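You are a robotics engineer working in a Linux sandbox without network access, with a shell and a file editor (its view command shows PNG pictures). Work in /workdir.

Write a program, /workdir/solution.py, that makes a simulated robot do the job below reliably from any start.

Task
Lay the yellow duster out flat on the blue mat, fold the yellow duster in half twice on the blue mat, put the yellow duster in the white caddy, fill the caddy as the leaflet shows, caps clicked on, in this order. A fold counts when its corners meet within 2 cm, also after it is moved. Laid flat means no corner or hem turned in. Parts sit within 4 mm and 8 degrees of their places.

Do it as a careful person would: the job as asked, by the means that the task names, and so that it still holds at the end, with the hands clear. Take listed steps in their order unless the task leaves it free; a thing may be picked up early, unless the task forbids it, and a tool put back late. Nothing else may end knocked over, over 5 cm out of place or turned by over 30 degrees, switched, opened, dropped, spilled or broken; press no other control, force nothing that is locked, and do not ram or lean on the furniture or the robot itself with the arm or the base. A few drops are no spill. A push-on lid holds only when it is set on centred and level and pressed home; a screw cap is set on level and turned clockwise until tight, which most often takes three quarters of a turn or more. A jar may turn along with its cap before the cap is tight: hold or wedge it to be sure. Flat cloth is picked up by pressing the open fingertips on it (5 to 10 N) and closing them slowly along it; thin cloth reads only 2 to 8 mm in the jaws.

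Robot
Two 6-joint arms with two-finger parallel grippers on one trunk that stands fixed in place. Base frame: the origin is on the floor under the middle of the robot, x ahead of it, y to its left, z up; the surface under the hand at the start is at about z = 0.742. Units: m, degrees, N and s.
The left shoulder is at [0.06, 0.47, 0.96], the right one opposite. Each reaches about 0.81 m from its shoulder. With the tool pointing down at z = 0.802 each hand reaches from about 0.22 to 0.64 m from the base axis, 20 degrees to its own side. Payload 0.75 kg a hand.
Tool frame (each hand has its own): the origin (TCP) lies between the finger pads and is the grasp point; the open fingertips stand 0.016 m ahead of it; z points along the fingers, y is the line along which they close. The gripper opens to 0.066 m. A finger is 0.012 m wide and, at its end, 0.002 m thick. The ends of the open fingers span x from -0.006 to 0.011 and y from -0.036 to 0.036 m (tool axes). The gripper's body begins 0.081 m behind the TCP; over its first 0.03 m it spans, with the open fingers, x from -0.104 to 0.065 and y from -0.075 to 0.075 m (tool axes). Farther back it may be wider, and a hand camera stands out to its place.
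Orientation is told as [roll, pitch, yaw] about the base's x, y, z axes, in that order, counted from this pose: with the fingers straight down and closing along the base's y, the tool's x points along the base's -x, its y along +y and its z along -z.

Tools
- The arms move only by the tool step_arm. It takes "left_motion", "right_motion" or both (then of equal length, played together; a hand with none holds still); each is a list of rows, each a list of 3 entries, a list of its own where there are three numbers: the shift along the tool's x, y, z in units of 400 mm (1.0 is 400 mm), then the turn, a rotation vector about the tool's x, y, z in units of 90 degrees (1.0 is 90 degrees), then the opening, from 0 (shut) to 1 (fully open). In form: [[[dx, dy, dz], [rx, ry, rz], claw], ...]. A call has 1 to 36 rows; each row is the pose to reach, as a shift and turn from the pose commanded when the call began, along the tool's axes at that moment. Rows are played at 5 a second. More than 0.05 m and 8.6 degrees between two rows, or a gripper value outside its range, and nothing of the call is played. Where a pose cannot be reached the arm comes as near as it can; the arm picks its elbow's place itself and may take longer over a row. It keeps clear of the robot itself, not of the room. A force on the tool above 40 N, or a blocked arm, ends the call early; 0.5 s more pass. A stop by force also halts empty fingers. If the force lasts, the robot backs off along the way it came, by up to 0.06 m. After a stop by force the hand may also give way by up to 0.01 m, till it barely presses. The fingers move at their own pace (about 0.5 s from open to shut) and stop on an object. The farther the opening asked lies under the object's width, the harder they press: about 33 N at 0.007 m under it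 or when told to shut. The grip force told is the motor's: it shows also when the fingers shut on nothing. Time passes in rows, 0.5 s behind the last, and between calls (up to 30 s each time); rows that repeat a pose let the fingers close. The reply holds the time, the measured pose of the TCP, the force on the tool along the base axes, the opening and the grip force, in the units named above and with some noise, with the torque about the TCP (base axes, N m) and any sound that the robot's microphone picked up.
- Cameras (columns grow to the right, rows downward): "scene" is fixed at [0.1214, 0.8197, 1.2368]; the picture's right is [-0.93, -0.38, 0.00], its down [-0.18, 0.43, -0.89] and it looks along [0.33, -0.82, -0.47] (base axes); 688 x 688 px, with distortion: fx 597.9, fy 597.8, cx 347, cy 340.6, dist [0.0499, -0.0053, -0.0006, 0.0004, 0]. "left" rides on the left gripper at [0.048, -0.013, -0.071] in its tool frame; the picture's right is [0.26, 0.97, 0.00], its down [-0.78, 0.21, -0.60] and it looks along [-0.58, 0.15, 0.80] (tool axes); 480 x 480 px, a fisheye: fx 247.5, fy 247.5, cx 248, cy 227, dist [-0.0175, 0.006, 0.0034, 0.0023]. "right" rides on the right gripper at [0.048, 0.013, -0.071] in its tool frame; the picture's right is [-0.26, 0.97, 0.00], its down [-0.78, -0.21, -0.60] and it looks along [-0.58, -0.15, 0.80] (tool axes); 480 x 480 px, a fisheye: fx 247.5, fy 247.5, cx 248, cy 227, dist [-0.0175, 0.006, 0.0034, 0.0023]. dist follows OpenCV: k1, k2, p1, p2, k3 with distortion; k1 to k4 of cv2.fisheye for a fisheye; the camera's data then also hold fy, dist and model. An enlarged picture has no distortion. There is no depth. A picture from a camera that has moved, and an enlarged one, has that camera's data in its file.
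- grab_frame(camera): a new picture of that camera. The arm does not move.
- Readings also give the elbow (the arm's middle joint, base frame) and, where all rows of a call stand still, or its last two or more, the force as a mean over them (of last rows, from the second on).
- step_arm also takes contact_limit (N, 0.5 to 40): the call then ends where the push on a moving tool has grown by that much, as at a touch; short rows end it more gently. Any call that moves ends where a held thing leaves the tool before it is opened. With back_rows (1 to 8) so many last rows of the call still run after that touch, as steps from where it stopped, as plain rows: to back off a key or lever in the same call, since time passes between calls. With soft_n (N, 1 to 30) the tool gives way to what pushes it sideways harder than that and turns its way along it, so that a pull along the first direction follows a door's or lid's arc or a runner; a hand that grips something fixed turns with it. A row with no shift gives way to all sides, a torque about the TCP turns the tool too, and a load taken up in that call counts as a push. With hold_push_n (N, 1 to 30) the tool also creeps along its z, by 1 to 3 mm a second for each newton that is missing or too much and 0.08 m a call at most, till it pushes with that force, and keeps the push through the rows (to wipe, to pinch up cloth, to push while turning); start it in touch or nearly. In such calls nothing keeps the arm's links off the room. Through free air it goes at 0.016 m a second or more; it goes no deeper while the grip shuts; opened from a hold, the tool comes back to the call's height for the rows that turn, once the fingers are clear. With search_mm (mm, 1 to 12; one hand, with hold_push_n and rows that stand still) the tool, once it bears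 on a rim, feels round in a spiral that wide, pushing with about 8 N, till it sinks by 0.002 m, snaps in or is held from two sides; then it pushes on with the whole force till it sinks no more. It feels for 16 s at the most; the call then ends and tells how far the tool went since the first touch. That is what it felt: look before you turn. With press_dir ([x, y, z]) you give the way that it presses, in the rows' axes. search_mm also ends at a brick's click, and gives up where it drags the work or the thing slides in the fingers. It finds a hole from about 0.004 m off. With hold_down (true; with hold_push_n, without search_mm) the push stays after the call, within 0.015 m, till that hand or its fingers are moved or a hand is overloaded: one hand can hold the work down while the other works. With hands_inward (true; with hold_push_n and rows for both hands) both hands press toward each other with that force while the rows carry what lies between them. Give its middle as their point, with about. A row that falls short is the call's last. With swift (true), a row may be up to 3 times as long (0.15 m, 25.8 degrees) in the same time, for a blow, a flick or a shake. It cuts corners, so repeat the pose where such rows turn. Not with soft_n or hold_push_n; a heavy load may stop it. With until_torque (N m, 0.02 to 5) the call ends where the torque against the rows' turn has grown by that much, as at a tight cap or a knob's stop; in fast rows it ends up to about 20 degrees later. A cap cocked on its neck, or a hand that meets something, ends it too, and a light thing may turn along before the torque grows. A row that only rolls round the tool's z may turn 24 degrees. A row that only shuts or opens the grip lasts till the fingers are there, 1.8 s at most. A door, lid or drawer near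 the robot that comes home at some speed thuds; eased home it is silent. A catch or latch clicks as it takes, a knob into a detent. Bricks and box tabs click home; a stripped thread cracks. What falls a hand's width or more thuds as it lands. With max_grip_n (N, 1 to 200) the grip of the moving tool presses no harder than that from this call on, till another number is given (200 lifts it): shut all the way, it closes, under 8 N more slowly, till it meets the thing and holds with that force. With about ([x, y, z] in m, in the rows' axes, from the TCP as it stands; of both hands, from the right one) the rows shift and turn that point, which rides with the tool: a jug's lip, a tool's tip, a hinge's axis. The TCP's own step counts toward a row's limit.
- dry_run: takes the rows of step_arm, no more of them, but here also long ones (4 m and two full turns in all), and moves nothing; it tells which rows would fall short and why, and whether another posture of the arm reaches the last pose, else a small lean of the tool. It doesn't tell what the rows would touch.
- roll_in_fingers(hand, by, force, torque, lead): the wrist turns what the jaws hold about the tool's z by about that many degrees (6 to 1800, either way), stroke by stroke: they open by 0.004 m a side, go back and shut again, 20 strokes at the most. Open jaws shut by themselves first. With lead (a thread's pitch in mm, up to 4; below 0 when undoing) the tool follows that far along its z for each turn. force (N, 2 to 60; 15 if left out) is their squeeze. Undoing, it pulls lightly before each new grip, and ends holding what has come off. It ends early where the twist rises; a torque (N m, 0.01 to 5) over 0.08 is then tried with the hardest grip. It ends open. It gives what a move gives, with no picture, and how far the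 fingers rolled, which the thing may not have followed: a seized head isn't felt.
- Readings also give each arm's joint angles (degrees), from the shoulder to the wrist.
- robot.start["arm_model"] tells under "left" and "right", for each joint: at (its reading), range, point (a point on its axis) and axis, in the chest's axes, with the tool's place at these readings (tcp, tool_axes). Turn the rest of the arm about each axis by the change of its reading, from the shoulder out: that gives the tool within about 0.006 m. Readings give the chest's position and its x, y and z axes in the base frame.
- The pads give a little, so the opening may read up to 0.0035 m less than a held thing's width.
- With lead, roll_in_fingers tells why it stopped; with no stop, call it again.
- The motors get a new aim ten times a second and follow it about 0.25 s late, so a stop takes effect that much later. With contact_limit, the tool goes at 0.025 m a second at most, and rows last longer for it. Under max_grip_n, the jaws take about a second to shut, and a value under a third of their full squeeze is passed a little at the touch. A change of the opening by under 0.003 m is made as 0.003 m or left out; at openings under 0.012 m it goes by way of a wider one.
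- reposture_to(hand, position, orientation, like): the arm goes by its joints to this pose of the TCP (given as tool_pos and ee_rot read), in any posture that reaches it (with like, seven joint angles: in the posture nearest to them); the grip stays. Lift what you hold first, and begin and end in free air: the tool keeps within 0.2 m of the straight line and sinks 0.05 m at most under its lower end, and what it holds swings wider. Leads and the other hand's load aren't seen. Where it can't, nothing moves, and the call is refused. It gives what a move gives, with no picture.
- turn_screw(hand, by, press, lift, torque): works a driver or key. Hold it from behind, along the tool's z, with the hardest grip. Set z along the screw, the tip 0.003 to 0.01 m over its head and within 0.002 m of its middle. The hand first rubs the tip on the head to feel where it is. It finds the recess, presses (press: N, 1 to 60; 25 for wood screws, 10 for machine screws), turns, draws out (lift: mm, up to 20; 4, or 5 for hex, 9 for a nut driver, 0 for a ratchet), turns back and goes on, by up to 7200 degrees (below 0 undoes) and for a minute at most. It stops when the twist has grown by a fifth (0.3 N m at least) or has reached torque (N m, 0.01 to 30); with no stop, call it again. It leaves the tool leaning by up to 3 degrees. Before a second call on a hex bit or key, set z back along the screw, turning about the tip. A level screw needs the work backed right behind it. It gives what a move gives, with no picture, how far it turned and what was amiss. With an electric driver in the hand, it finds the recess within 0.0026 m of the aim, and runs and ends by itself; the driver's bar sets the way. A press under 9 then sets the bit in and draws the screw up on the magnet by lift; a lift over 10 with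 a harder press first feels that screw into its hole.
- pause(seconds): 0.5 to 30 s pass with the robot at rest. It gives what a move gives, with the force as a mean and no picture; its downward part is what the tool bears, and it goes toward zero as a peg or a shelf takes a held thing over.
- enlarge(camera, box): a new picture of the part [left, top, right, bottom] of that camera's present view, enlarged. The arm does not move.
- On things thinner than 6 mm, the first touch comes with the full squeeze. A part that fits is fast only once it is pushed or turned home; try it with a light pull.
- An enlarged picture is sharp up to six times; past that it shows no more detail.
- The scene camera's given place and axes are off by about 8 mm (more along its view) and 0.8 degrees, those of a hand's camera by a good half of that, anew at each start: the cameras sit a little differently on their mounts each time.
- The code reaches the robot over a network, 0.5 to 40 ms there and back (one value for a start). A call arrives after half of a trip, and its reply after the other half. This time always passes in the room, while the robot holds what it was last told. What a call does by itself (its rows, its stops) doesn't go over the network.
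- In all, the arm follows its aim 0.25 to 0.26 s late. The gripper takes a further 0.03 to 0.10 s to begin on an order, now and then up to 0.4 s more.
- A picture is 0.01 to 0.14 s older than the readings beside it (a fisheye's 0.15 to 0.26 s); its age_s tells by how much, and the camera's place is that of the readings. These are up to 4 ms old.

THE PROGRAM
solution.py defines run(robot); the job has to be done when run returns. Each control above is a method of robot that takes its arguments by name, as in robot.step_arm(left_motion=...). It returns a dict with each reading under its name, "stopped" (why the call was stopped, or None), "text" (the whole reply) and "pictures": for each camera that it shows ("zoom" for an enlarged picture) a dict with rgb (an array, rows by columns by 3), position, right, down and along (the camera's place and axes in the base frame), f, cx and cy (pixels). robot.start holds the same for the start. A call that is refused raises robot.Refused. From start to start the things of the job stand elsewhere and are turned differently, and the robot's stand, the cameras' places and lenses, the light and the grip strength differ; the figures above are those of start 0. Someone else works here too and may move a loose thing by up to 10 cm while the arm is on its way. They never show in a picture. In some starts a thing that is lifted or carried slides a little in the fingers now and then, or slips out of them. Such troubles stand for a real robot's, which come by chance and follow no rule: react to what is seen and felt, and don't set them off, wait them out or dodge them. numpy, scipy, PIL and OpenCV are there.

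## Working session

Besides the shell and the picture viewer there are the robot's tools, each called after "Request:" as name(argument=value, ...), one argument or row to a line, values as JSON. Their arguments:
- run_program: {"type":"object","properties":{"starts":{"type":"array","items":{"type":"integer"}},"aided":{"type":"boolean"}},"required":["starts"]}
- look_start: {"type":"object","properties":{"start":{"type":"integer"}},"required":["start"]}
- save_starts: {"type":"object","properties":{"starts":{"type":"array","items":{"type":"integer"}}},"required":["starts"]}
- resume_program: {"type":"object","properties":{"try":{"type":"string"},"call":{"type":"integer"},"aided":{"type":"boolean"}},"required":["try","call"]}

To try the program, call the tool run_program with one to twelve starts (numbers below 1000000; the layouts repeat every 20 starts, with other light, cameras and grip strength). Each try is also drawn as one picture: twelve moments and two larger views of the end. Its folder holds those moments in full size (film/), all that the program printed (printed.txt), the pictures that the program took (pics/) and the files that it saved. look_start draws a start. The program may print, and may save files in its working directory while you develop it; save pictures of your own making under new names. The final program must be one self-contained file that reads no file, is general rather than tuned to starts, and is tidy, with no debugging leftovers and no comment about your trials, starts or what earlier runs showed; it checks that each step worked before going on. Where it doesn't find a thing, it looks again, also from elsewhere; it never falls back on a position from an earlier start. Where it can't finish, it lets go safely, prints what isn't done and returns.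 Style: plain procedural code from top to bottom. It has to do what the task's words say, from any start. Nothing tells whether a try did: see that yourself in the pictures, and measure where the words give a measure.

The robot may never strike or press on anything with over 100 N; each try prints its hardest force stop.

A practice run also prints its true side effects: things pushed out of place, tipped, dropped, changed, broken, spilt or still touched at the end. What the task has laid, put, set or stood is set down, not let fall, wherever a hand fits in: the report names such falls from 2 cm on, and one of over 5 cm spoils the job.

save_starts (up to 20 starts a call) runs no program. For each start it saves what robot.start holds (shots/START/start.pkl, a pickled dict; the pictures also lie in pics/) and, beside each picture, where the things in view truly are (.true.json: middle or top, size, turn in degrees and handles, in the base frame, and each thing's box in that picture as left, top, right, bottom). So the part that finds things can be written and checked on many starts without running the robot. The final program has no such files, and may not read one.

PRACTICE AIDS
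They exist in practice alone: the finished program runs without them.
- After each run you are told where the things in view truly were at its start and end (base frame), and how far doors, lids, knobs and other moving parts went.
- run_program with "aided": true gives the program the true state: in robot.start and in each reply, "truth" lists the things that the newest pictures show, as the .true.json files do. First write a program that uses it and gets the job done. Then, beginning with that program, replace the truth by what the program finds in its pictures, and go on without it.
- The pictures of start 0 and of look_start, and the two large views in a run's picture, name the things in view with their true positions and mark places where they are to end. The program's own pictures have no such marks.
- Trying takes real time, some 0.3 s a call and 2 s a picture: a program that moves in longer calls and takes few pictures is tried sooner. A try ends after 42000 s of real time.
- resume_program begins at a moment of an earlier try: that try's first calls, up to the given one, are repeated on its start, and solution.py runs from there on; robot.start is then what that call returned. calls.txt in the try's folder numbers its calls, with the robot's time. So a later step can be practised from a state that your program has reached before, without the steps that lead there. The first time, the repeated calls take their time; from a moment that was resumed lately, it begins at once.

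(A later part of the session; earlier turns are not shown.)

```bash
cd /workdir && cat src/l_partdo.py dev/an13.py
```

```text
# ---------------------------------------------------------------- handling the parts

HOLD = {"bottle": 0.056, "tube": 0.054, "brush": 0.044, "blower": 0.050, "bottle cap": 0.019, "tube cap": 0.0115}      # height of the grip
CAP_ON = {"bottle cap": ("bottle", 0.075), "tube cap": ("tube", 0.072)}      # what a cap goes on, and how high its rim then sits
SQUEEZE = 15


def fine_balls(p, R, opening):
    """Like hand_balls, with the slim ends of the fingers traced closely."""
    tip = np.array([[0.008, 0, 0.016], [0.008, 0.003, 0.016], [-0.004, 0, 0.016], [-0.004, 0.003, 0.016]])
    knee = np.array([[0.012, 0, -0.014], [0.012, 0.023, -0.014], [-0.015, 0, -0.014], [-0.015, 0.012, -0.014]])
    finger = np.linspace(tip, knee, 6).reshape(-1, 3) + [0, opening / 2, 0]
    points = p + np.vstack([finger, finger * [1, -1, 1]]) @ R.T
    balls = hand_balls(p, R, opening)
    return np.vstack([np.c_[points, np.zeros(len(points))], balls[balls[:, 3] > 0.02]])


def clearance(balls, without=()):
    """The least distance from some balls to the parts, the caddy and what is fixed."""
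    local = (balls[:, :2] - S["caddy"][:2]) @ turn_z(S["caddy"][2])[:2, :2]
    beside = np.maximum(np.abs(local - [0.035, 0]) - [0.141, 0.106], 0)
    gaps = [gap(balls, fixed_balls())] + [(off_part(name, place, balls[:, :3]) - balls[:, 3]).min()
                                          for name, place in S["parts"].items() if name not in without]
    return min(gaps + [(norm(np.c_[beside, np.maximum(balls[:, 2] - RIM_Z, 0)]) - balls[:, 3]).min()])


def loose_opening(name, play=0.018):
    return min(JAW, 2 * PARTS[name][0] + play)


def grip_pose(name, place, grip):
    """The open hand round a part. A grip is a heading, a lean from the part's axis, and how far toward the fingertips the axis runs."""
    heading, tilt, ahead = grip
    R = rotvec(unit(np.cross(UP, place[1])) * np.arccos(np.clip(place[1][2], -1, 1))) @ facing(heading, tilt)
    return place[0] + HOLD[name] * place[1] - R @ [0.002, 0, ahead], R, loose_opening(name)


def backed(goal, by, up=0.0):
    return goal[0] - by * goal[1][:, 2] + up * UP, goal[1], goal[2]


def hover_over(name, goal):
    """Drawn back from a grip so far that the fingertips are above the part."""
    return backed(goal, 0.03, max(0.015, PARTS[name][1] - HOLD[name] + 0.024 - 0.03 * -goal[1][2, 2]))


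def grip_cost(hand, name, place, grip, play=0.018):
    """How awkward a grip on a part in some place is, or None if it cannot be had."""
    goal = grip_pose(name, place, grip)[:2] + (loose_opening(name, play),)
    way = [goal, backed(goal, 0.012, 0.015), hover_over(name, goal), raised(goal, 0.04)]
    if not all(reachable(hand, *point[:2], 0.002) for point in way):
        return None
    body = hand_balls(*goal)
    clear = min(clearance(fine_balls(*point), [name, CAP_ON.get(name, [None])[0] if place[0][2] > RIM_Z else None]) for point in way)
    if clear < 0.003 or (body[:, 2] - body[:, 3])[body[:, 3] > 0.022].min() < TABLE_Z + 0.003:
        return None
    strain = not reachable(hand, *goal[:2], 0.015)
    return 2 * max(0, 1 - clear / 0.016) ** 2 + 0.5 * strain + (wrap(grip[0] - bearing(hand, place[0])) / 80) ** 2


def best_heading(hand, name, place, tilt, ahead, play=0.018, swings=(0, -15, 15, -30, 30, -45, 45, -60, 60, -80, 80)):
    """The cheapest grip with a given lean, as (cost, grip), or None."""
    best = None
    for swing in swings:
        if best is not None and best[0] <= (swing / 80) ** 2:
            break
        grip = (bearing(hand, place[0]) + swing, tilt, ahead)
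        cost = grip_cost(hand, name, place, grip, play)
        if cost is not None and (best is None or cost < best[0]):
            best = cost, grip
    return best


def plan_move(hand, name, targets, play=0.018):
    """How a hand can take a part to one of some places: (cost, grip to take it, place, grip there), or None."""
    best = None
    kinds = [(((tilt - 25) / 30) ** 2 + 100 * (ahead - 0.002), tilt, ahead)
             for tilt in np.arange(5, 66, 5) for ahead in ((0.009,) if name in CAP_ON else (0.002, 0.011))]
    for cost, tilt, ahead in sorted(kinds):
        taking = None if best is not None and best[0] < cost else best_heading(hand, name, S["parts"][name], tilt, ahead)
        for target in targets if taking else []:
            putting = best_heading(hand, name, target, tilt, ahead, play, *([(0, -25, 25)] if len(targets) > 1 else []))
            if putting:
                if best is None or cost + taking[0] + putting[0] < best[0]:
                    best = cost + taking[0] + putting[0], taking[1], target, putting[1]
                break
    return best


def part_box(name, place, margin=0.012):
    return np.vstack([middle_of(name, place) + (ring - middle_of(name, place)) * (1 + margin / PARTS[name][0] * (1 - np.abs(place[1])) + margin / PARTS[name][1] * 2 * np.abs(place[1]))
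                      for ring in rings_of(name, place, 8)])


def check_part(hand, name, view=None, lean=0.0):
    """Measure a part anew from close by. Tells whether it is still about there."""
    view = view or look(hand, part_box(name, S["parts"][name], 0.02))
    place, share = fit_part(name, [view], S["parts"][name], (0.006, 0.006, 0.0003, lean, lean, 0), 0.012)
    place, share = fit_part(name, [view], place, (0.003, 0.003, 0.0003, lean, lean, 0), 0.004)
    dbg('checked', name, round(share, 2), ((place[0] - S['parts'][name][0]) * 1000).round(1).tolist(), off_truth(name, place))  #DBG
    if share > 0.85:
        S["parts"][name] = place
    return share > 0.85


def holds_part(hand, name):
    thinnest = 0.012 if name == "brush" else 1.5 * PARTS[name][0]
    return thinnest < width(hand) < 2 * PARTS[name][0] + 0.004


def take_part(hand, name, grip):
    """Look at a part from close by, and grip it. Returns its place in the tool's frame, or None."""
    travel({hand: hover_over(name, grip_pose(name, S["parts"][name], grip)), OTHER[hand]: rest_pose(OTHER[hand])}, hold=1)
    if not check_part(hand, name):
        return None
    place = S["parts"][name]
    goal = grip_pose(name, place, grip)
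    stopped = move({hand: [hover_over(name, goal), backed(goal, 0.012, 0.015), raised(goal, 0.003 if name in CAP_ON else 0)]}, step=0.02)
    if not stopped:
        settle([hand], 0.001, 2)
        if name in CAP_ON:
            move({hand: goal})
        set_jaws({hand: 0.0}, hold=1, max_grip_n=SQUEEZE)
    dbg('gripped', name, np.round(grip, 3), width(hand), S['reply'][hand + '_grip_force'], (miss(hand) * 1000).round(1))  #DBG
    if stopped or not holds_part(hand, name):
        release(hand, name)
        return None
    del S["parts"][name]
    p, R = pose(hand)
    return R.T @ (place[0] - p) * [1, 0, 1], unit(R.T @ place[1] * [1, 0, 1])


def release(hand, name, play=0.018):
    """Open the fingers slowly, and draw them back from a part."""
    S["aim"][hand] = (*S["aim"][hand][:2], width(hand))
    set_jaws({hand: max(width(hand) + 0.004, loose_opening(name, play))}, rows=2)
    move({hand: [backed(S["aim"][hand], 0.012, 0.015), hover_over(name, S["aim"][hand])]}, step=0.02, hold=1)


def held_place(hand, held):
    p, R = pose(hand)
    return p + R @ held[0], R @ held[1]


def pose_for(held, place, R):
    """The pose, with axes near R, in which a held part has some place."""
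    axis = R @ held[1]
    R = rotvec(unit(np.cross(axis, place[1])) * np.arccos(np.clip(axis @ place[1], -1, 1))) @ R
    return place[0] - R @ held[0], R, 0.0


def carry_part(hand, name, held, goal):
    """Take a held part to a pose, no higher than it takes to clear everything."""
    start = S["aim"][hand]
    for height in np.arange(0.02, 0.2, 0.02):
        ends = [raised(end, max(0.0, TABLE_Z + height - (end[0] + end[1] @ held[0])[2])) for end in (start, goal)]
        way = ends[:1] + glide(hand, *ends)
        passed = [blend(a, b, t) for a, b in zip(way, way[1:]) for t in np.arange(0, 1, 0.2)]
        if all(reachable(hand, *end[:2]) for end in ends) and min(
                clearance(np.vstack([part_balls(name, (p + R @ held[0], R @ held[1])), fine_balls(p, R, width(hand))]))
                for p, R, _ in passed if min(norm(p - end[0]) for end in ends) > 0.02 or norm(ends[0][0] - ends[1][0]) < 0.06 or p is passed[0][0]) > 0.004 + 0.008 * (height < 0.13):
            break
    dbg('carry', round(height, 2))  #DBG
    return not move({hand: way + [goal]}, step=0.035, hold=1) and holds_part(hand, name)


def measure_held(hand, name, held, view):
    """How a part sits in the fingers now, or None if it is not there."""
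    p, R = view["tool"]
    place = p + R @ held[0], R @ held[1]
    for gate in (0.012, 0.004):
        place, share = fit_part(name, [view], place, np.array([0.4, 0.05, 0.4, 100, 800, 100]) * gate, gate, R)
    now = R.T @ (place[0] - p), R.T @ place[1]
    dbg('held', name, round(share, 2), ((now[0] - held[0]) * 1000).round(1).tolist(), np.degrees(now[1] - held[1]).round(1).tolist(), off_truth(name, place), width(hand))  #DBG
    return now if share > 0.8 else None


def free_spots(name):
    """Places on the mat, away from the other parts, the best for handing over first."""
    others = [place[0][:2] for other, place in S["parts"].items() if other != name] + [np.zeros(2)]
    spots = [S["mat"][:2] + [x, y] for x in np.arange(-0.17, 0.16, 0.035) for y in np.arange(-0.17, 0.18, 0.035)]
    reach = max(0.56, min(norm(caddy_point([WELL_ROW, 0.08]) - S["shoulder"]["right"][:2]), 0.66))
    spots = [xy for xy in spots if norm(others - xy).min() > 0.09 and abs(norm(xy - S["shoulder"]["right"][:2]) - reach) < 0.05]
    return [(at_height(xy, MAT_Z), UP) for xy in sorted(spots, key=lambda xy: norm(xy - S["parts"][name][0][:2]))]


def set_down(hand, name, plan):
    """Take a part and stand it somewhere else. Tells whether it stands there."""
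    _, taking, target, putting = plan
    held = take_part(hand, name, taking)
    if held is None:
        return False
    R = grip_pose(name, target, putting)[1]
    if carry_part(hand, name, held, raised(pose_for(held, target, R), 0.012)):
        held = measure_held(hand, name, held, look(hand, part_box(name, held_place(hand, held))))
        if held is not None:
            goal = pose_for(held, target, R)
            move({hand: raised(goal, 0.005)}, step=0.01)
            settle([hand], 0.001, 1)
            move({hand: raised(goal, -0.0015)}, step=0.004)
            dbg('stood', (miss(hand) * 1000).round(1))  #DBG
    S["parts"][name] = target
    release(hand, name)
    return check_part(hand, name)


def place_in_caddy(name):
    if name in CAP_ON:
        foot, axis = S["parts"][CAP_ON[name][0]]
        return foot + CAP_ON[name][1] * axis, axis
    return at_height(caddy_point([WELL_ROW, WELLS[name][0]]), FLOOR_Z), UP


def well_in_view(name, view):
    """The place of a well's floor as this picture shows it, or None."""
    caddy, score = fit_caddy([view], S["caddy"], WELLS, False, (0.0015, 0.001, 0.0005))
    caddy, own = fit_caddy([view], caddy, [name], False, (0.0004, 0.0002))
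    foot = at_height(caddy[:2] + turn_z(caddy[2])[:2, :2] @ [WELL_ROW, WELLS[name][0]], caddy[3] - RIM_Z + FLOOR_Z)
    dbg('well', name, round(score, 1), round(own, 1), ((foot - place_in_caddy(name)[0]) * 1000).round(1).tolist())  #DBG
    return (foot, UP) if own > 3 else None


def into_well(name, plan):
    """Take a part and stand it in its well. Tells whether it stands there."""
    _, taking, target, putting = plan
    held = take_part("right", name, taking)
    if held is None:
        return False
    R, depth = grip_pose(name, target, putting)[1], RIM_Z - FLOOR_Z
    carry_part("right", name, held, raised(pose_for(held, target, R), depth + 0.015))
    for attempt in range(4):
        view = look("right", np.vstack([part_box(name, held_place("right", held)), box_round(target[0], 0.035, RIM_Z)]))
        held, target = measure_held("right", name, held, view) if holds_part("right", name) else None, well_in_view(name, view) or target
        if held is None:
            break
        goal = pose_for(held, target, R)
        move({"right": raised(goal, depth + 0.005)}, step=0.008)
        settle(["right"], 0.0007, 2)
        stopped = move({"right": raised(goal, depth - 0.006)}, step=0.004)
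        dbg('entered', (miss('right') * 1000).round(1))  #DBG
        if not stopped and miss("right")[2] > -0.003:
            move({"right": raised(goal, -0.001)}, step=0.007)
            dbg('bottomed', (miss('right') * 1000).round(1))  #DBG
            break
        move({"right": raised(goal, depth + 0.015)}, step=0.01, hold=1)
    S["parts"][name] = target
    release("right", name, 0.012)
    return check_part("right", name)


def clicked():
    return "click" in S["reply"]["text"]


def cap_on(name, plan):
    """Take a cap and press it on. Tells whether it clicked."""
    _, taking, target, putting = plan
    held = take_part("right", name, taking)
    if held is None:
        return False
    below, height = CAP_ON[name]
    R, depth = grip_pose(name, target, putting)[1], PARTS[below][1] - height
    carry_part("right", name, held, raised(pose_for(held, target, R), depth + 0.008))
    view = look("right", np.vstack([part_box(name, held_place("right", held)), part_box(below, S["parts"][below])]))
    held = measure_held("right", name, held, view)
    check_part("right", below, view)
    target = place_in_caddy(name)
    goal = pose_for(held, target, R)
    move({"right": raised(goal, depth + 0.003)}, step=0.008)
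    settle(["right"], 0.0007, 2)
    move({"right": raised(goal, 0.003)}, step=0.004)
    done = False
    for z in (0.0, -0.003, -0.006, -0.009, -0.012, -0.016):
        dbg('pushed', z, (miss('right') * 1000).round(1), S['reply']['right_force'], width('right'), [l for l in S['reply']['text'].split('\n') if ': [' not in l and 'grip' not in l][1:])  #DBG
        done = clicked()
        if done or move({"right": raised(goal, z)}, step=0.003):
            break
    move({"right": raised(goal, 0.0)})
    S["parts"][name] = target
    release("right", name, 0.012)
    look("right", part_box(name, target, 0.02)); dbg('capped', done, off_truth(name, target), off_truth(below, S['parts'][below]))  #DBG
    return done


def hand_over(name):
    """Let the left hand stand a part where the right one reaches it, or first whatever is in its way."""
    loose = [other for other in S["parts"] if other not in S["stowed"]]
    for other in sorted(loose, key=lambda other: norm(S["parts"][other][0] - S["parts"][name][0])):
        plan = plan_move("left", other, free_spots(other)) if other == name or ground_at(S["parts"][other][0]) < MAT_Z else None
        dbg('plan left', other, plan and (round(plan[0], 2), np.round(plan[1], 3), plan[2][0].round(3)))  #DBG
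        if plan:
            if not set_down("left", other, plan):
                search_parts([other], [S["parts"].get(other, plan[2])[0][:2]])
            return


def fill_caddy():
    """Stand the parts in their wells and put the caps on, in the leaflet's order."""
    S["stowed"] = set()
    for name in SHAPES:
        for attempt in range(7):
            if name not in S["parts"] and not search_parts([name]):
                break
            plan = plan_move("right", name, [place_in_caddy(name)], 0.012)
            dbg('plan right', name, plan and (round(plan[0], 2), np.round(plan[1], 3), np.round(plan[3], 3)))  #DBG
            if plan is None:
                hand_over(name)
            elif (cap_on if name in CAP_ON else into_well)(name, plan):
                S["stowed"].add(name)
                checkpoint(name.replace(' ', ''))  #DBG
                break
            elif name in CAP_ON and name in S["parts"] and S["parts"][name][0][2] > RIM_Z:  #DBG
                S["stowed"].add(name); break  #DBG
            else:
                search_parts([name], [S["parts"].get(name, plan[2])[0][:2]])
        if name not in S["stowed"]:
            raise GiveUp("the %s is not in its place" % name)
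import sys,glob; sys.path.insert(0,'/workdir/dev')
from sol import *
def series(run,h):
    log,vs=load_run(run); out=[]
    L=[e for e in log if h+'_joint angles' in e]
    for e,nx in zip(L,L[1:]):
        S['reply']=e; q=inverse(h,*read_pose(h),np.radians(np.delete(e[h+'_joint angles'],2)))
        c=nx['command'][h]; qc=inverse(h,*c,q); ok=not e['stopped'] and 'out of reach' not in e['text'] and 'hold_push_n' not in e['kw']
        out.append((e['n'],e['t'],np.degrees(q),np.degrees(qc+sag(h,q)),len(e['kw'].get(h+'_motion',[])),ok,'max_grip_n' in e['kw']))
    return out
if __name__=='__main__':
  s=series(sys.argv[1],sys.argv[2])
  for a,b in zip(s,s[1:]):
    if int(sys.argv[3])<=b[0]<=int(sys.argv[4]): print(b[0],'%.1f'%(b[1]-a[1]),b[4],'dcmd',(b[3]-a[3]).round(2),'dq',(b[2]-a[2]).round(2),'u',(b[3]-b[2]).round(2))
```

```bash
cd /workdir && cat src/g_clothsee.py src/i_unfold.py src/j_fold.py
```

```text
# ---------------------------------------------------------------- seeing the duster

SIDE_LENGTH = 0.307
CELL = 0.0015
PLAN = np.stack([*np.meshgrid(np.arange(0.15, 0.87, CELL), np.arange(-0.6, 0.68, CELL), indexing="ij")], -1)


def cloth_mask(view):
    h, s, v = hsv(view)
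    sure = tidy((h > 40) & (h < 62) & (s > 0.5) & (v > 25), 2)
    return tidy((h > 38) & (h < 90) & (s > 0.25) & grow(sure, 8))


def bare_mask(view):
    """Where the mat, the table or the caddy is seen."""
    h, s, v = hsv(view)
    return ((h > 150) & (h < 250) & (s > 0.15) & (v > 50) & ((h > 196) | (s < 0.4))) | ((s < 0.3) & (v > 100))


def footprint(views, heights):
    """The cells of the plan over which, at one of the heights, some camera sees the duster and none sees past it."""
    masks = [(cloth_mask(view), bare_mask(view)) for view in views]
    found = np.zeros(PLAN.shape[:2], bool)
    for z in heights:
        points = np.dstack([PLAN, np.full(PLAN.shape[:2], MAT_Z + z)])
        seen, past = np.zeros_like(found), np.zeros_like(found)
        for view, (cloth, bare) in zip(views, masks):
            pixels = project(view, points)
            seen |= sample(cloth.astype(np.float32), pixels) > 0.5
            past |= sample((bare & ~cloth).astype(np.float32), pixels) > 0.5
        found |= seen & ~past
    labels, count = ndimage.label(tidy(found, 2))
    sizes = np.bincount(labels.ravel())[1:]
    return ndimage.binary_fill_holes(labels == 1 + sizes.argmax()) if count and sizes.max() * CELL ** 2 > 0.004 else None


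def outline_of(cells, spacing=0.002):
    """Evenly spaced points round a footprint, anticlockwise."""
    contour = max(cv2.findContours(cells.astype(np.uint8), cv2.RETR_EXTERNAL, cv2.CHAIN_APPROX_NONE)[0], key=len)[:, 0]
    points = ndimage.gaussian_filter1d(PLAN[contour[:, 1], contour[:, 0]], 1.0, axis=0, mode="wrap")
    if cv2.contourArea(points.astype(np.float32), True) < 0:
        points = points[::-1]
    points = np.vstack([points, points[:1]])
    along = np.r_[0, np.cumsum(norm(np.diff(points, axis=0)))]
    marks = np.arange(0, along[-1], spacing)
    return np.c_[np.interp(marks, along, points[:, 0]), np.interp(marks, along, points[:, 1])]


def cross(a, b):
    return a[..., 0] * b[..., 1] - a[..., 1] * b[..., 0]


def inner_angles(outline, span):
    ahead, behind = np.roll(outline, -span, 0) - outline, np.roll(outline, span, 0) - outline
    return np.degrees(np.arctan2(cross(ahead, behind), (ahead * behind).sum(1))) % 360


def straight_run(points):
    """How far a string of points goes on straight from its first."""
    for count in range(8, len(points), 2):
        if np.abs(cross(points[:count] - points[0], unit(points[count] - points[0]))).max() > 0.003 + 0.00004 * count:
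            break
    return norm(points[count] - points[0])


def outline_tips(outline):
    """The outline's convex vertices: place, inward direction, angle, bluntness and the lengths of their sides."""
    angles = inner_angles(outline, 10)
    found = []
    for i in np.flatnonzero((angles < 140) & (angles == ndimage.minimum_filter1d(angles, 21, mode="wrap"))):
        ahead = np.roll(outline, -i, 0)
        behind = np.roll(ahead[::-1], 1, 0)
        a, b = unit(ahead[13] - ahead[3]), unit(behind[13] - behind[3])
        angle = np.degrees(np.arctan2(cross(a, b), a @ b))
        meeting = ahead[3] + a * cross(behind[3] - ahead[3], b) / (cross(a, b) + 1e-9)
        found.append(dict(at=outline[i], inward=unit(unit(ahead[12] - ahead[0]) + unit(behind[12] - behind[0])), angle=angle,
                          blunt=min(norm(outline - meeting).min(), 0.03), index=i,
                          sides=(straight_run(ahead[:180]), straight_run(behind[:180]))))
    return found


def survey_pose(hand, centre, height=1.13):
    heading = bearing(hand, centre)
    out = min(0.46, norm(centre[:2] - S["shoulder"][hand][:2]) - 0.13)
    return at_height(S["shoulder"][hand][:2] + out * direction(heading), height), facing(heading, 8), JAW


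def box_round(centre, half, top=MAT_Z):
    return np.array([[centre[0] + a * half, centre[1] + b * half, z] for a in (-1, 0, 1) for b in (-1, 0, 1) for z in (MAT_Z, top)])


def quad_of(outline):
    """The four corners of a roughly rectangular outline, anticlockwise, and those of the least rectangle round it."""
    box = cv2.boxPoints(cv2.minAreaRect((outline * 1000).astype(np.float32))).astype(float) / 1000
    box = box if cross(box[1] - box[0], box[2] - box[1]) > 0 else box[::-1]
    outward = unit(box - np.roll(box, 1, 0)) + unit(box - np.roll(box, -1, 0))
    return np.array([sharpened(outline, i) for i in (outline @ outward.T).argmax(0)]), box


def sharpened(outline, index):
    """Where the two sides of a rounded vertex meet."""
    ahead = np.roll(outline, -index, 0)
    behind = np.roll(ahead[::-1], 1, 0)
    (p, a), (q, b) = [(side[5:12].mean(0), unit(side[14:22].mean(0) - side[5:12].mean(0))) for side in (ahead, behind)]
    shift = p + a * cross(q - p, b) / (cross(a, b) + 1e-9) - outline[index]
    return outline[index] + shift * min(1, 0.008 / norm(shift))


def describe_cloth(views, heights=(0.002, 0.012, 0.024)):
    cells = footprint(views, heights)
    if cells is None:
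        return None
    outline = outline_of(cells)
    corners, box = quad_of(outline)
    return dict(views=views, cells=cells, outline=outline, tips=outline_tips(outline), centre=PLAN[cells].mean(0),
                area=cells.sum() * CELL ** 2, corners=corners, box=box)


def survey(centre, half=0.25):
    """Look down on the duster with all three cameras."""
    travel({hand: survey_pose(hand, centre) for hand in HANDS}, hold=1)
    views = [look(camera, box_round(centre, half)) for camera in HANDS]
    look("scene", box_round(centre, half))  #DBG
    return describe_cloth(views)


# ---------------------------------------------------------------- laying the duster out


def best_single(cloth, hands):
    """The hand and pose with which to take the duster by its likeliest corner, or None."""
    choices = []
    for tip in cloth["tips"]:
        for hand in hands:
            for cost, goal in corner_options(hand, tip["at"], tip["inward"], strict=0.3)[:1]:
                choices.append((tip["corner"] - 0.05 * cost, hand, goal))
    return max(choices, key=lambda choice: choice[0])[1:] if choices else None


def best_pair(cloth):
    """Poses with which to take the duster by the two tips that promise to open it best, and the tips; or None."""
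    pairs = []
    for left in cloth["tips"]:
        for right in cloth["tips"]:
            line = left["at"] - right["at"]
            if norm(line) > 0.15 and abs(wrap(angle_of(line) - 90)) < 110:
                pairs.append((promise(cloth, left, right), wrap(angle_of(line) - 90), left, right))
    best = None
    for worth, skew, left, right in sorted(pairs, key=lambda pair: -pair[0]):
        if best is not None and worth < best[0]:
            break
        found = pair_poses({h: corner_options(h, tip["at"], tip["inward"], strict=0.1 + 0.9 * (tip["blunt"] < 0.004), wish=skew - SIDE[h] * 35)
                            for h, tip in zip(HANDS, (left, right))})
        if found and (best is None or worth - 0.02 * found[0] > best[0]):
            best = worth - 0.02 * found[0], found[1], (left, right)
    return best and best[1:]


def look_at_heap(centre):
    views = [look("scene", box_round(centre, 0.2, 0.82))]
    for shift in ([0.06, 0.05], [0.0, -0.12]):
        p = at_height(centre + shift, 1.02)
        travel({"left": (p, facing(bearing("left", p)), JAW)}, hold=1)
        views.insert(0, look("left", box_round(centre, 0.16)))
    return describe_cloth(views)


# ---------------------------------------------------------------- folding the duster and putting it away


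def by_nearness(corners):
    """Near left, near right, far left and far right corner."""
    turns = [np.roll(corners, -i, 0) for i in range(4)]
    near_left, near_right, far_right, far_left = max(turns, key=lambda c: unit(c[2] + c[3] - c[0] - c[1])[0])
    return {"left": near_left, "right": near_right}, {"left": far_left, "right": far_right}


def near_corner_poses(cloth, inset, wider=0.0):
    near, far = by_nearness(cloth["corners"])
    inward = {h: unit(unit(far[h] - near[h]) + unit(near[OTHER[h]] - near[h])) for h in HANDS}
    found = pair_poses({h: corner_options(h, near[h], inward[h], inset, 3, None, wider) for h in HANDS})
    return found and found[1]


def first_fold(cloth):
    """Lift the duster by the middles of its sides, so that it falls in half, and lay it down lengthwise."""
    near, far = by_nearness(cloth["corners"])
    middles = {h: (near[h] + far[h]) / 2 for h in HANDS}
    across = unit(middles["left"] - middles["right"])
    outer = "right" if S["mat"][0] < 0.54 or S["mat"][1] < 0.05 else "left"
    side, S["ridge"] = SIDE[outer], outer
    found = pair_poses({h: pinch_options(h, middles[h] - SIDE[h] * 0.013 * across, angle_of(across), V['mid'], 20, side * 90) for h in HANDS})
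    if not found or not pinch(found[1]):
        return False
    x = S["mat"][0] - MAT_HALF[0] + 0.015 + SIDE_LENGTH / 2
    end = np.array([x, S["mat"][1] + np.clip(side * 0.085 - S["mat"][1], 0.025 - MAT_HALF[1], MAT_HALF[1] - 0.025)])
    start = end - [max(0, x - 0.48), side * 0.19]
    span = held_span()
    hang_up(start, 0.17, 90 - side * 90)
    tcloth('hang')  #DBG
    lay_down(start, end, 0.17, span)
    return True


def hem_at(hand, near, out):
    """Where the duster ends, on the line through a point, as a hand that hovers there sees it."""
    view = look(hand, box_round(near, 0.035))
    line = near + np.arange(0.03, -0.03, -0.0005)[:, None] * out
    seen = sample(cloth_mask(view).astype(np.float32), project(view, np.c_[line, np.full(len(line), MAT_Z + 0.001)])[None])[0]
    return line[np.argmax(seen > 0.5)]


def second_fold(cloth):
    """Lift the strip by its middle, so that it falls in half, and lay it down toward the robot."""
    near, far = by_nearness(cloth["corners"])
    closed, loose = S["ridge"], OTHER[S["ridge"]]
    middles = {h: (near[h] + far[h]) / 2 for h in HANDS}
    out = unit(middles[loose] - middles[closed])
    goal = pinch_options(loose, middles[loose] - (0.015 + V['back']) * out, angle_of(out), V['m_open'], 20)[0][1]
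    goal = (goal[0] + at_height(V['back'] * out, 0), *goal[1:]); dbg('push', yaw_of(goal[1]), goal[1][2, 2])
    hover = raised((goal[0] - at_height(0.01 * out, 0), *goal[1:]), 0.05)
    travel({loose: hover}, hold=1)
    edge = hem_at(loose, middles[loose], out); dbg('edge', edge, middles[loose]); tcloth()
    if V['back']:
        move({loose: raised(goal, 0.012)}, step=0.02); settle([loose], 0.002, 1)
        down = pressed(loose, raised(goal, 0.002), 2)
        move({loose: down}, step=0.008)
        move({loose: (down[0] - at_height(V['back'] * out, 0),)}, step=0.005); dbg('dragged', miss(loose))
        move({loose: [(S['aim'][loose][0] + 0.02 * UP,), hover]}, step=0.02, hold=1)
        edge = hem_at(loose, middles[loose], out); dbg('edge', edge); tcloth()
    found = pair_poses({closed: pinch_options(closed, middles[closed] + V['c_in'] * out, angle_of(out), V['c_open'], 20),
                        loose: [o for o in pinch_options(loose, edge - V['m_in'] * out, angle_of(out), V['m_open'], 20) if -o[1][1][2, 2] < 0.92]})
    dbg('poses', *[(round(np.degrees(np.arccos(-g[1][2, 2]))), round(yaw_of(g[1]))) for g in found[1].values()])  #DBG
    if not pinch(found[1], V['order'] and [closed, loose][::V['order']]):
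        return False
    move({h: (S['aim'][h][0] + 0.025 * UP,) for h in HANDS}, step=0.02, hold=1); look(loose, box_round(middles[loose], 0.06)); tcloth('both')  #DBG
    span = held_span() - V['slack2']
    middle = (grip_of("left")[0] + grip_of("right")[0]) / 2
    end = np.array([max(S["mat"][0] - MAT_HALF[0] + 0.028, 0.32), cloth["centre"][1]])
    start = end + [V['drag'], 0]
    carry(line_ways([(middle, 0.11, 90, span, 0), ((middle + start) / 2, 0.17, 90, span, 0), (start, 0.17, 90, span, 0)]), step=0.025, hold=2)
    look('scene', box_round(start, 0.12, 0.95)); tcloth('hang')  #DBG
    carry(line_ways([(start + t * (end - start), h, 90, span, 0) for t, h in ((0.08, 0.145), (0.35, 0.10), (0.6, 0.055), (0.8, 0.03), (1, 0.022))]), step=0.025, hold=1)
    look('scene', box_round(end + [0.07, 0], 0.12, 0.85)); tcloth('down')  #DBG
    let_go(HANDS)
    return True


def put_away(cloth, stack):
    """Take the folded duster up by its four corners and lay it in the tray."""
    corners, centre = cloth["corners"], cloth["centre"]
    travel({"left": rest_pose("left")})
    at = corners[norm(corners - stack).argmin()]
    options = corner_options("right", at, unit(centre - at), V['inset3'], 3, None, JAW - 2 * V['inset3'] + 0.004)
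    dbg('poses', *[(round(np.degrees(np.arccos(-g[1][2, 2]))), round(yaw_of(g[1]))) for _, g in options[:1]])  #DBG
    if not options or not pinch({"right": options[0][1]}):
        return False
    tcloth('lifted')  #DBG
    here, yaw = grip_of("right")
    turn = wrap(S["caddy"][2] + 45 - angle_of(at - centre), 90)
    out, tray = direction(angle_of(at - centre) + turn), caddy_point([0, 0])
    start, end = tray - (norm(at - centre) + 0.003) * out, tray + norm(here - centre) * out
    length = norm(end - start)
    carry({"right": [(here + 0.4 * (centre - here), 0.5 * length, yaw), (centre, length + 0.06, yaw), (start, length + 0.06, yaw + turn)]}, hold=2)
    tcloth('over'); look('scene', box_round(start, 0.15, 1.0))  #DBG
    carry({"right": [(start + t * (end - start), max(0.03, h * length), yaw + turn) for t, h in ((0, 1.08), (0.15, 0.85), (0.6, 0.42), (1, 0))]}, step=0.025)
    let_go(["right"])
    return True
```

```bash
cd /workdir && cat src/h_clothdo.py; cat dev/e6.py dev/e7.py
```

```text
# ---------------------------------------------------------------- handling the duster

V = dict(grip=None, turn=0, short=0.0)  #DBG


def tips_at(xy, z, R, opening):
    return tcp_for(at_height(xy, z), R), R, opening


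def yaw_of(R):
    """The heading of a tool, apart from its lean."""
    axis = np.cross(R[:, 2], -UP)
    upright = rotvec(unit(axis) * np.arccos(np.clip(-R[2, 2], -1, 1))) @ R
    return angle_of(-upright[:, 0])


def pinch_options(hand, xy, ridge, opening, strict=1.0, wish=None, low=(0, 0)):
    """Poses for a pinch at xy whose ridge runs about along a heading, as (cost, pose), the cheapest first.

    The fingers catch best when they lean. The finger on the side that low points to is set lower by so many degrees."""
    options, room = [], obstacles()
    toward = bearing(hand, xy)
    for off in np.r_[-90:270:15, -7.5, 7.5]:
        heading = toward + wrap(ridge + off - toward)
        roll = np.radians(np.dot(low, direction(heading - 90)))
        least = least_tilt(hand, [at_height(xy, MAT_Z + 0.01), at_height(xy, MAT_Z + 0.06)], heading, margin=0.006)
        for tilt in [] if least is None else sorted({max(least, tilt) for tilt in (0, 12, 18, 24, 27, 30, 36, 42)}):
            lift = 0.0055 * np.sin(np.radians(tilt)) + opening / 2 * abs(roll) - 0.001
            goal = tips_at(xy, MAT_Z + lift, rotvec(roll * at_height(direction(heading), 0)) @ facing(heading, tilt), opening)
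            clear = min(gap(hand_balls(*raised(goal, z)), room) for z in (0, 0.04))
            if clear > 0.004 and reachable(hand, *goal[:2]):
                cost = strict * (wrap(off, 180) / 25) ** 2 + ((tilt - 18) / (40 if tilt > 18 else 14)) ** 2 + max(0, 1 - clear / 0.02)
                options.append((cost + (wrap(heading - (toward if wish is None else wish)) / 90) ** 2, goal))
    return sorted(options, key=lambda option: option[0])


def corner_options(hand, at, inward, inset=0.022, strict=1.0, wish=None, wider=0.0):
    """The fingers straddle the corner and fold it along its bisector, from which it springs flat again."""
    return pinch_options(hand, at + inset * inward, angle_of(inward), 2 * inset - 0.004 + wider, strict, wish)


def pair_poses(options):
    """The cheapest pair of a left and a right option that keeps the arms apart, as (cost, poses), or None."""
    balls = {hand: [arm_balls(hand, *goal) for _, goal in options[hand][:60]] for hand in HANDS}
    pairs = sorted((options["left"][i][0] + options["right"][j][0], i, j)
                   for i in range(len(balls["left"])) for j in range(len(balls["right"])))
    for cost, i, j in pairs:
        if gap(balls["left"][i], balls["right"][j]) > 0.016:
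            return cost, {"left": options["left"][i][1], "right": options["right"][j][1]}
    return None


def pressed(hand, goal, force):
    """The pose to aim at so that the fingertips bear on goal with a force, and do not skid outward."""
    outward = goal[0][:2] - S["shoulder"][hand][:2]
    skid = 0.02 * max(0, norm(outward) - 0.45) * unit(outward)
    return goal[0] - at_height(skid, force * give(hand, *goal[:2])), *goal[1:]


def nip(goals):
    """From just above, press the fingertips down and draw them together."""
    hands = list(goals)
    settle(hands, 0.002, 1)
    f0 = {h: S['reply'][h + '_force'][2] for h in hands}  #DBG
    if not move({h: pressed(h, goal, 6) for h, goal in goals.items()}, step=0.008):
        f1 = {h: S['reply'][h + '_force'][2] for h in hands}; t0 = S['reply']['t']  #DBG
        for _ in range(3):
            set_jaws({h: 0.0 for h in hands}, hold=1, max_grip_n=V['grip'])
            dbg('pinched', round(S['reply']['t'] - t0, 1), *[(h[0], round(f1[h] - f0[h], 1), width(h), S['reply'][h + '_grip_force']) for h in hands])  #DBG
            if all(width(h) < 0.0008 or S["reply"][h + "_grip_force"] > 0.7 * V['grip'] for h in hands):
                break


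def pinch(goals, order=None):
    """Pinch up the duster, with all hands at once or in an order. Tells whether every hand has cloth."""
    travel({h: [raised(goal, 0.05), raised(goal, 0.02), raised(goal, 0.011)] for h, goal in goals.items()})
    for hands in [[h] for h in order] if order else [list(goals)]:
        nip({h: goals[h] for h in hands})
        missed = [h for h in hands if not has_cloth(h)]
        if missed:
            move({h: (goals[h][0] + 0.02 * UP,) for h in missed}, step=0.02)
            set_jaws({h: goals[h][2] for h in missed})
            move({h: raised(goals[h], 0.011) for h in missed}, step=0.02)
            nip({h: goals[h] for h in missed})
    if all(has_cloth(h) for h in goals):
        move({h: (goal[0] + 0.025 * UP,) for h, goal in goals.items()}, step=0.02)
    dbg('lifted', *[(h[0], width(h), S['reply'][h + '_grip_force']) for h in goals])  #DBG
    return all(has_cloth(h) for h in goals)


def has_cloth(hand):
    return 0.0008 < width(hand) < 0.02


def let_go(hands, opening=0.045):
    """Open the fingers and lift them off."""
    set_jaws({h: opening for h in hands})
    move({h: (S["aim"][h][0] - 0.02 * S["aim"][h][1][:, 2] + 0.035 * UP,) for h in hands}, step=0.03)


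def holding(hand, xy, height, yaw, lean=10, swing=0.0):
    """A pose with the shut fingertips at xy, so high over the mat, leaning as nearly so far as the reach allows.

    It leans away from the shoulder, or with swing that much more toward the tool's own heading."""
    toward = bearing(hand, xy) + swing * wrap(yaw - bearing(hand, xy), 180)
    steepest = None
    for tilt in sorted(np.arange(0, 66, 2.5), key=lambda tilt: abs(tilt - lean)):
        goal = tips_at(xy, MAT_Z + height, facing(toward, tilt, np.clip(wrap(yaw - toward), -150, 150)), 0.0)
        body = hand_balls(goal[0], goal[1], 0.045)
        if steepest is None or (body[:, 2] - body[:, 3])[body[:, 3] > 0.02].min() > MAT_Z + 0.006:
            if reachable(hand, goal[0], goal[1], 0.008):
                return goal
            steepest = goal if steepest is None or goal[1][2, 2] > steepest[1][2, 2] else steepest
    if swing > 0:
        return holding(hand, xy, height, yaw, lean, swing - 0.25)
    if norm(xy - S["shoulder"][hand][:2]) < 0.5:
        steepest = tips_at(xy, MAT_Z + height, facing(toward, 0, np.clip(wrap(yaw - toward), -150, 150)), 0.0)
    p = pulled_in(hand, steepest[0], steepest[1], 0)
    if norm(p - steepest[0]) > 0.004: dbg('short', hand, np.round(xy, 3), round(height, 3), norm(p - steepest[0]).round(3))  #DBG
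    return p, steepest[1], 0.0


def carry(ways, step=0.04, **options):
    """Take the fingertips through waypoints (xy, height, yaw), leaning the hands apart as far as needed."""
    for lean, swing in ((10, 0), (20, 0), (30, 0), (30, 1), (35, 1), (40, 1), (40, 0.5), (45, 1)):
        poses = {hand: [holding(hand, *point, lean, swing) for point in way] for hand, way in ways.items()}
        if way_gap(poses) > 0.015:
            break
    if lean > 10: dbg('lean', lean, swing, way_gap(poses).round(3))  #DBG
    return move(poses, step=step, **options)


def grip_of(hand):
    """Where the fingertips are meant to be, and the tool's heading."""
    p, R, _ = S["aim"][hand]
    return (p + R @ TIP)[:2], yaw_of(R)


def line_ways(marks):
    """Waypoints for two hands that hold a line.

    A mark is the line's middle, height, heading (right to left) and length, and how far the hands turn toward each other."""
    (left, left_yaw), (right, right_yaw) = grip_of("left"), grip_of("right")
    first = angle_of(left - right)
    return {hand: [(np.asarray(middle) + SIDE[hand] * span / 2 * direction(heading), height, yaw + wrap(heading - first) - SIDE[hand] * turn)
                   for middle, height, heading, span, turn in marks] for hand, yaw in zip(HANDS, (left_yaw, right_yaw))}


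def hang_up(middle, height, heading, slack=0.0, turn=0):
    """Lift the held line, turn it and take it to a place."""
    left, right = grip_of("left")[0], grip_of("right")[0]
    start, first = (left + right) / 2, angle_of(left - right)
    return carry(line_ways([(start + t * (middle - start), h * height, first + t * wrap(heading - first), norm(left - right) - slack, t * turn)
                            for t, h in ((0, 0.4), (0.15, 0.75), (0.4, 1), (0.7, 1), (1, 1))]))


def held_span():
    return norm(grip_of("left")[0] - grip_of("right")[0])


def work_centre():
    """Where the middle of the flat duster is to lie: on the mat, and in reach of both hands."""
    slack = MAT_HALF - SIDE_LENGTH / 2 - 0.02
    return S["mat"][:2] + np.clip([0.45, 0.0] - S["mat"][:2], -slack, slack)


def drag_out(hand):
    """Let the duster hang from one hand, then draw it down along the mat's diagonal."""
    side, centre = SIDE[hand], work_centre()
    start = np.array([max(centre[0] - 0.17, S["mat"][0] - 0.2), centre[1] - side * 0.16])
    for reach in np.arange(0.16, 0.0, -0.02):
        end = centre + [0.15, side * reach]
        if room_gap(holding(hand, end, 0.02, bearing(hand, end))) > 0.03:
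            break
    here, yaw = grip_of(hand)
    other = {OTHER[hand]: [rest_pose(OTHER[hand])] * 3}
    move({hand: [holding(hand, here, h, yaw + t * wrap(bearing(hand, here) - yaw), 35 * t) for h, t in ((0.15, 0.2), (0.3, 0.6), (0.5, 1))], **other})
    move({hand: holding(hand, start, 0.44, bearing(hand, start), 35)}, hold=2)
    points = [(start + t * (end - start), h) for t, h in ((0.4, 0.24), (0.85, 0.05), (1, 0.022))]
    carry({hand: [(xy, h, bearing(hand, xy)) for xy, h in points]})
    let_go([hand])


def stretch(most):
    """Draw the hands apart till the duster is taut between them. Returns their distance then."""
    def apart(by, **options):
        return move({h: (S["aim"][h][0] + [0, SIDE[h] * by / 2, 0],) for h in HANDS}, **options)

    apart(0.016, step=0.004)
    if most > held_span() and apart(most - held_span(), step=0.005, contact_limit=5):
        dbg('taut', held_span(), *[(width(h), S['reply'][h + '_force']) for h in HANDS])  #DBG
        for hand in HANDS:
            find_track(hand)
        return held_span() - 0.006
    return held_span()


def lay_down(start, end, height, span, turn=0):
    """Draw the hanging duster down from start to end, the held line across the way and clear of what stands about."""
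    left, right = grip_of("left")[0], grip_of("right")[0]
    heading = angle_of(left - right)
    aside = 0.5 * np.sign(S["mat"][1] - end[1] - 0.01) * direction(heading)
    for slack in np.arange(0, max(0.001, span - 0.28), 0.02):
        marks = [(start + t * (end - start) + t * slack * aside, max(0.022, h * height), heading, span - min(1, 1.3 * t) * slack, turn * t ** 4)
                 for t, h in ((0.05, 0.88), (0.45, 0.46), (0.86, 0.11), (1, 0))]
        ways = line_ways(marks)
        if min(room_gap(holding(hand, *point)) for hand in HANDS for point in ways[hand][2:]) > 0.025:
            break
    carry(ways, step=0.035)
    dbg('laid', round(slack, 2), *[(width(h), (miss(h) * 1000).round(1).tolist()) for h in HANDS])  #DBG
    let_go(HANDS)


def spread_away():
    """Lift the duster by two points and lay it down away from the robot."""
    centre = work_centre()
    near = np.array([max(0.27, centre[0] - 0.21), centre[1]])
    hang_up(near, 0.33, 90, 0.02)
    span = stretch(0.39)
    lay_down(near, centre + [0.15 if span < 0.33 else 0.12, 0], 0.33, span)


def spread_toward():
    """Lift the duster by its near corners and lay it down toward the robot."""
    centre = work_centre()
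    far = np.array([min(centre[0] + 0.21, 0.69), centre[1]])
    span = SIDE_LENGTH - V['inset'] * 2 ** 0.5 - V['slack']
    hang_up(far, 0.32, 90, held_span() - span, V['turn'])
    lay_down(far, centre - [span / 2, 0], 0.32, span, -V['turn'])
def oracle(cloth):
    C=true_corners()
    for t in cloth['tips']:
        d=norm(C[:,:2]-t['at']); t['which']=d.argmin(); t['corner']=float(d.min()<0.022)*(1-8*d.min())+0.1*np.exp(-((t['angle']-80)/40)**2)
def promise(cloth,a,b):
    d=norm(a['at']-b['at']); k=(a['which']-b['which'])%4
    if min(a['corner'],b['corner'])>0.5 and k: return a['corner']*b['corner']*(0.5 if k==2 else 1)
    return (a['corner']+0.3)*(b['corner']+0.3)*min(d/0.3,1.2)*0.5
def marks(goals): return [g[0]+g[1]@TIP for g in goals.values()]
def gaps():
    C=true_corners(); return np.round([norm(C[i]-C[j])*1000 for i,j in ((0,1),(1,2),(2,3),(3,0),(0,2),(1,3))]).tolist()
def body(robot):
    k=start_no()//100
    V.update(grip=[15,20][k//6%2],turn=[45,0,45][k%3],inset=[0.017,0.022][k%2],slack=[0.008,0.016][k//2%2],mid=0.045,second='two' if k%4==3 else 'hang',
             skew=[0,0,35,0][k%4],roll=[4,2,4,0][k%4],outside=0.006,put=['edge','stack','closed'][k%3])
    begin(robot); calibrate(); true_parts(); checkpoint('cal'); m=S['mat']; dbg(V)
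    centre=m[:2]+[-0.135,0.34]
    for attempt in range(2):
        cloth=look_at_heap(centre); oracle(cloth)
        hand,goal=best_single(cloth,['left']); snap(cloth,marks({hand:goal}),'heap')
        if pinch({hand:goal}): break
        let_go([hand])
    drag_out(hand)
    flat=False; finals=0
    for i in range(8):
        cloth=survey(work_centre()); oracle(cloth); checkpoint('s%d'%i); op=truth('yellow duster')['lies_open']
        dbg('area',round(cloth['area']/0.09,3),op,gaps())
        flat=op>[0.95,0.95,0.92,0.88,0.88][min(finals,4)] and min(gaps())>[292,292,285,270,270][min(finals,4)]
        if flat or i==7: break
        near=by_nearness(cloth['corners'])[0]
        clean=all(norm(true_corners()[:,:2]-c).min()<0.012 for c in near.values()) and abs(norm(near['left']-near['right'])-0.30)<0.025 and op>0.7
        goals=near_corner_poses(cloth,V['inset'],0.004*(i%3)) if clean else None
        if not goals: clean=False; goals=(best_pair(cloth) or [None])[0]
        snap(cloth,marks(goals) if goals else (),'final' if clean else 'pair')
        if goals is None:
            hand,goal=best_single(cloth,HANDS); travel({OTHER[hand]:rest_pose(OTHER[hand])}); pinch({hand:goal}); drag_out(hand); continue
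        if not pinch(goals): let_go(HANDS); continue
        if clean: spread_toward(); finals+=1
        else: spread_away()
    snap(cloth,(),'flat' if flat else 'end')
    if not flat: return
    def attempt(step,tag,*a):
        nonlocal cloth
        for _ in range(2):
            ok=step(cloth,*a)
            if not ok: let_go(HANDS)
            cloth=survey(work_centre()); snap(cloth,(),tag+str(ok)); dbg(tag,ok,gaps()); checkpoint(tag)
            if ok: return True
    if not attempt(first_fold,'FOLD1') or not attempt(second_fold,'FOLD2'): return
    if not put_away(cloth,true_corners().mean(0)[:2]): let_go(['right']); return
    c=S['caddy'][:2]; travel({'right':survey_pose('right',c,1.05)},hold=1)
    snap(describe_cloth([look('right',box_round(c,0.2))]),(),'caddy'); dbg('CADDY',gaps())
def gaps():
    C=true_corners(); return np.round([norm(C[i]-C[j])*1000 for i,j in ((0,1),(1,2),(2,3),(3,0),(0,2),(1,3))]).tolist()
def body(robot):
    restore(robot,'/workdir/runs/010_start403/ck_FOLD1.pkl'); take_readings(robot.start)
    V.update(grip=18,c_in=0.022,c_open=0.034,back=0.033,m_in=0.015,m_open=0.04,slack2=0.003,inset3=0.025,drag=0.24,order=0)
    m=S['mat']; views=[look(c,box_round(work_centre(),0.25)) for c in HANDS]; cloth=describe_cloth(views); snap(cloth,(),'strip'); dbg(cloth['corners'].round(3).tolist())
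    ok=second_fold(cloth)
    if not ok: let_go(HANDS)
    cloth=survey(work_centre()); look('scene',box_round(cloth['centre'],0.1)); snap(cloth,(),'F2'); dbg('F2',ok,gaps()); tcloth(); checkpoint('f2'); print(gaps())
    if not ok or max(gaps())>22: return
    if not put_away(cloth,true_corners().mean(0)[:2]): let_go(['right']); return
    c=S['caddy'][:2]; travel({'right':survey_pose('right',c,1.05)},hold=1)
    snap(describe_cloth([look('right',box_round(c,0.2))]),(),'caddy'); dbg('CADDY',gaps()); tcloth(); print(gaps())
```

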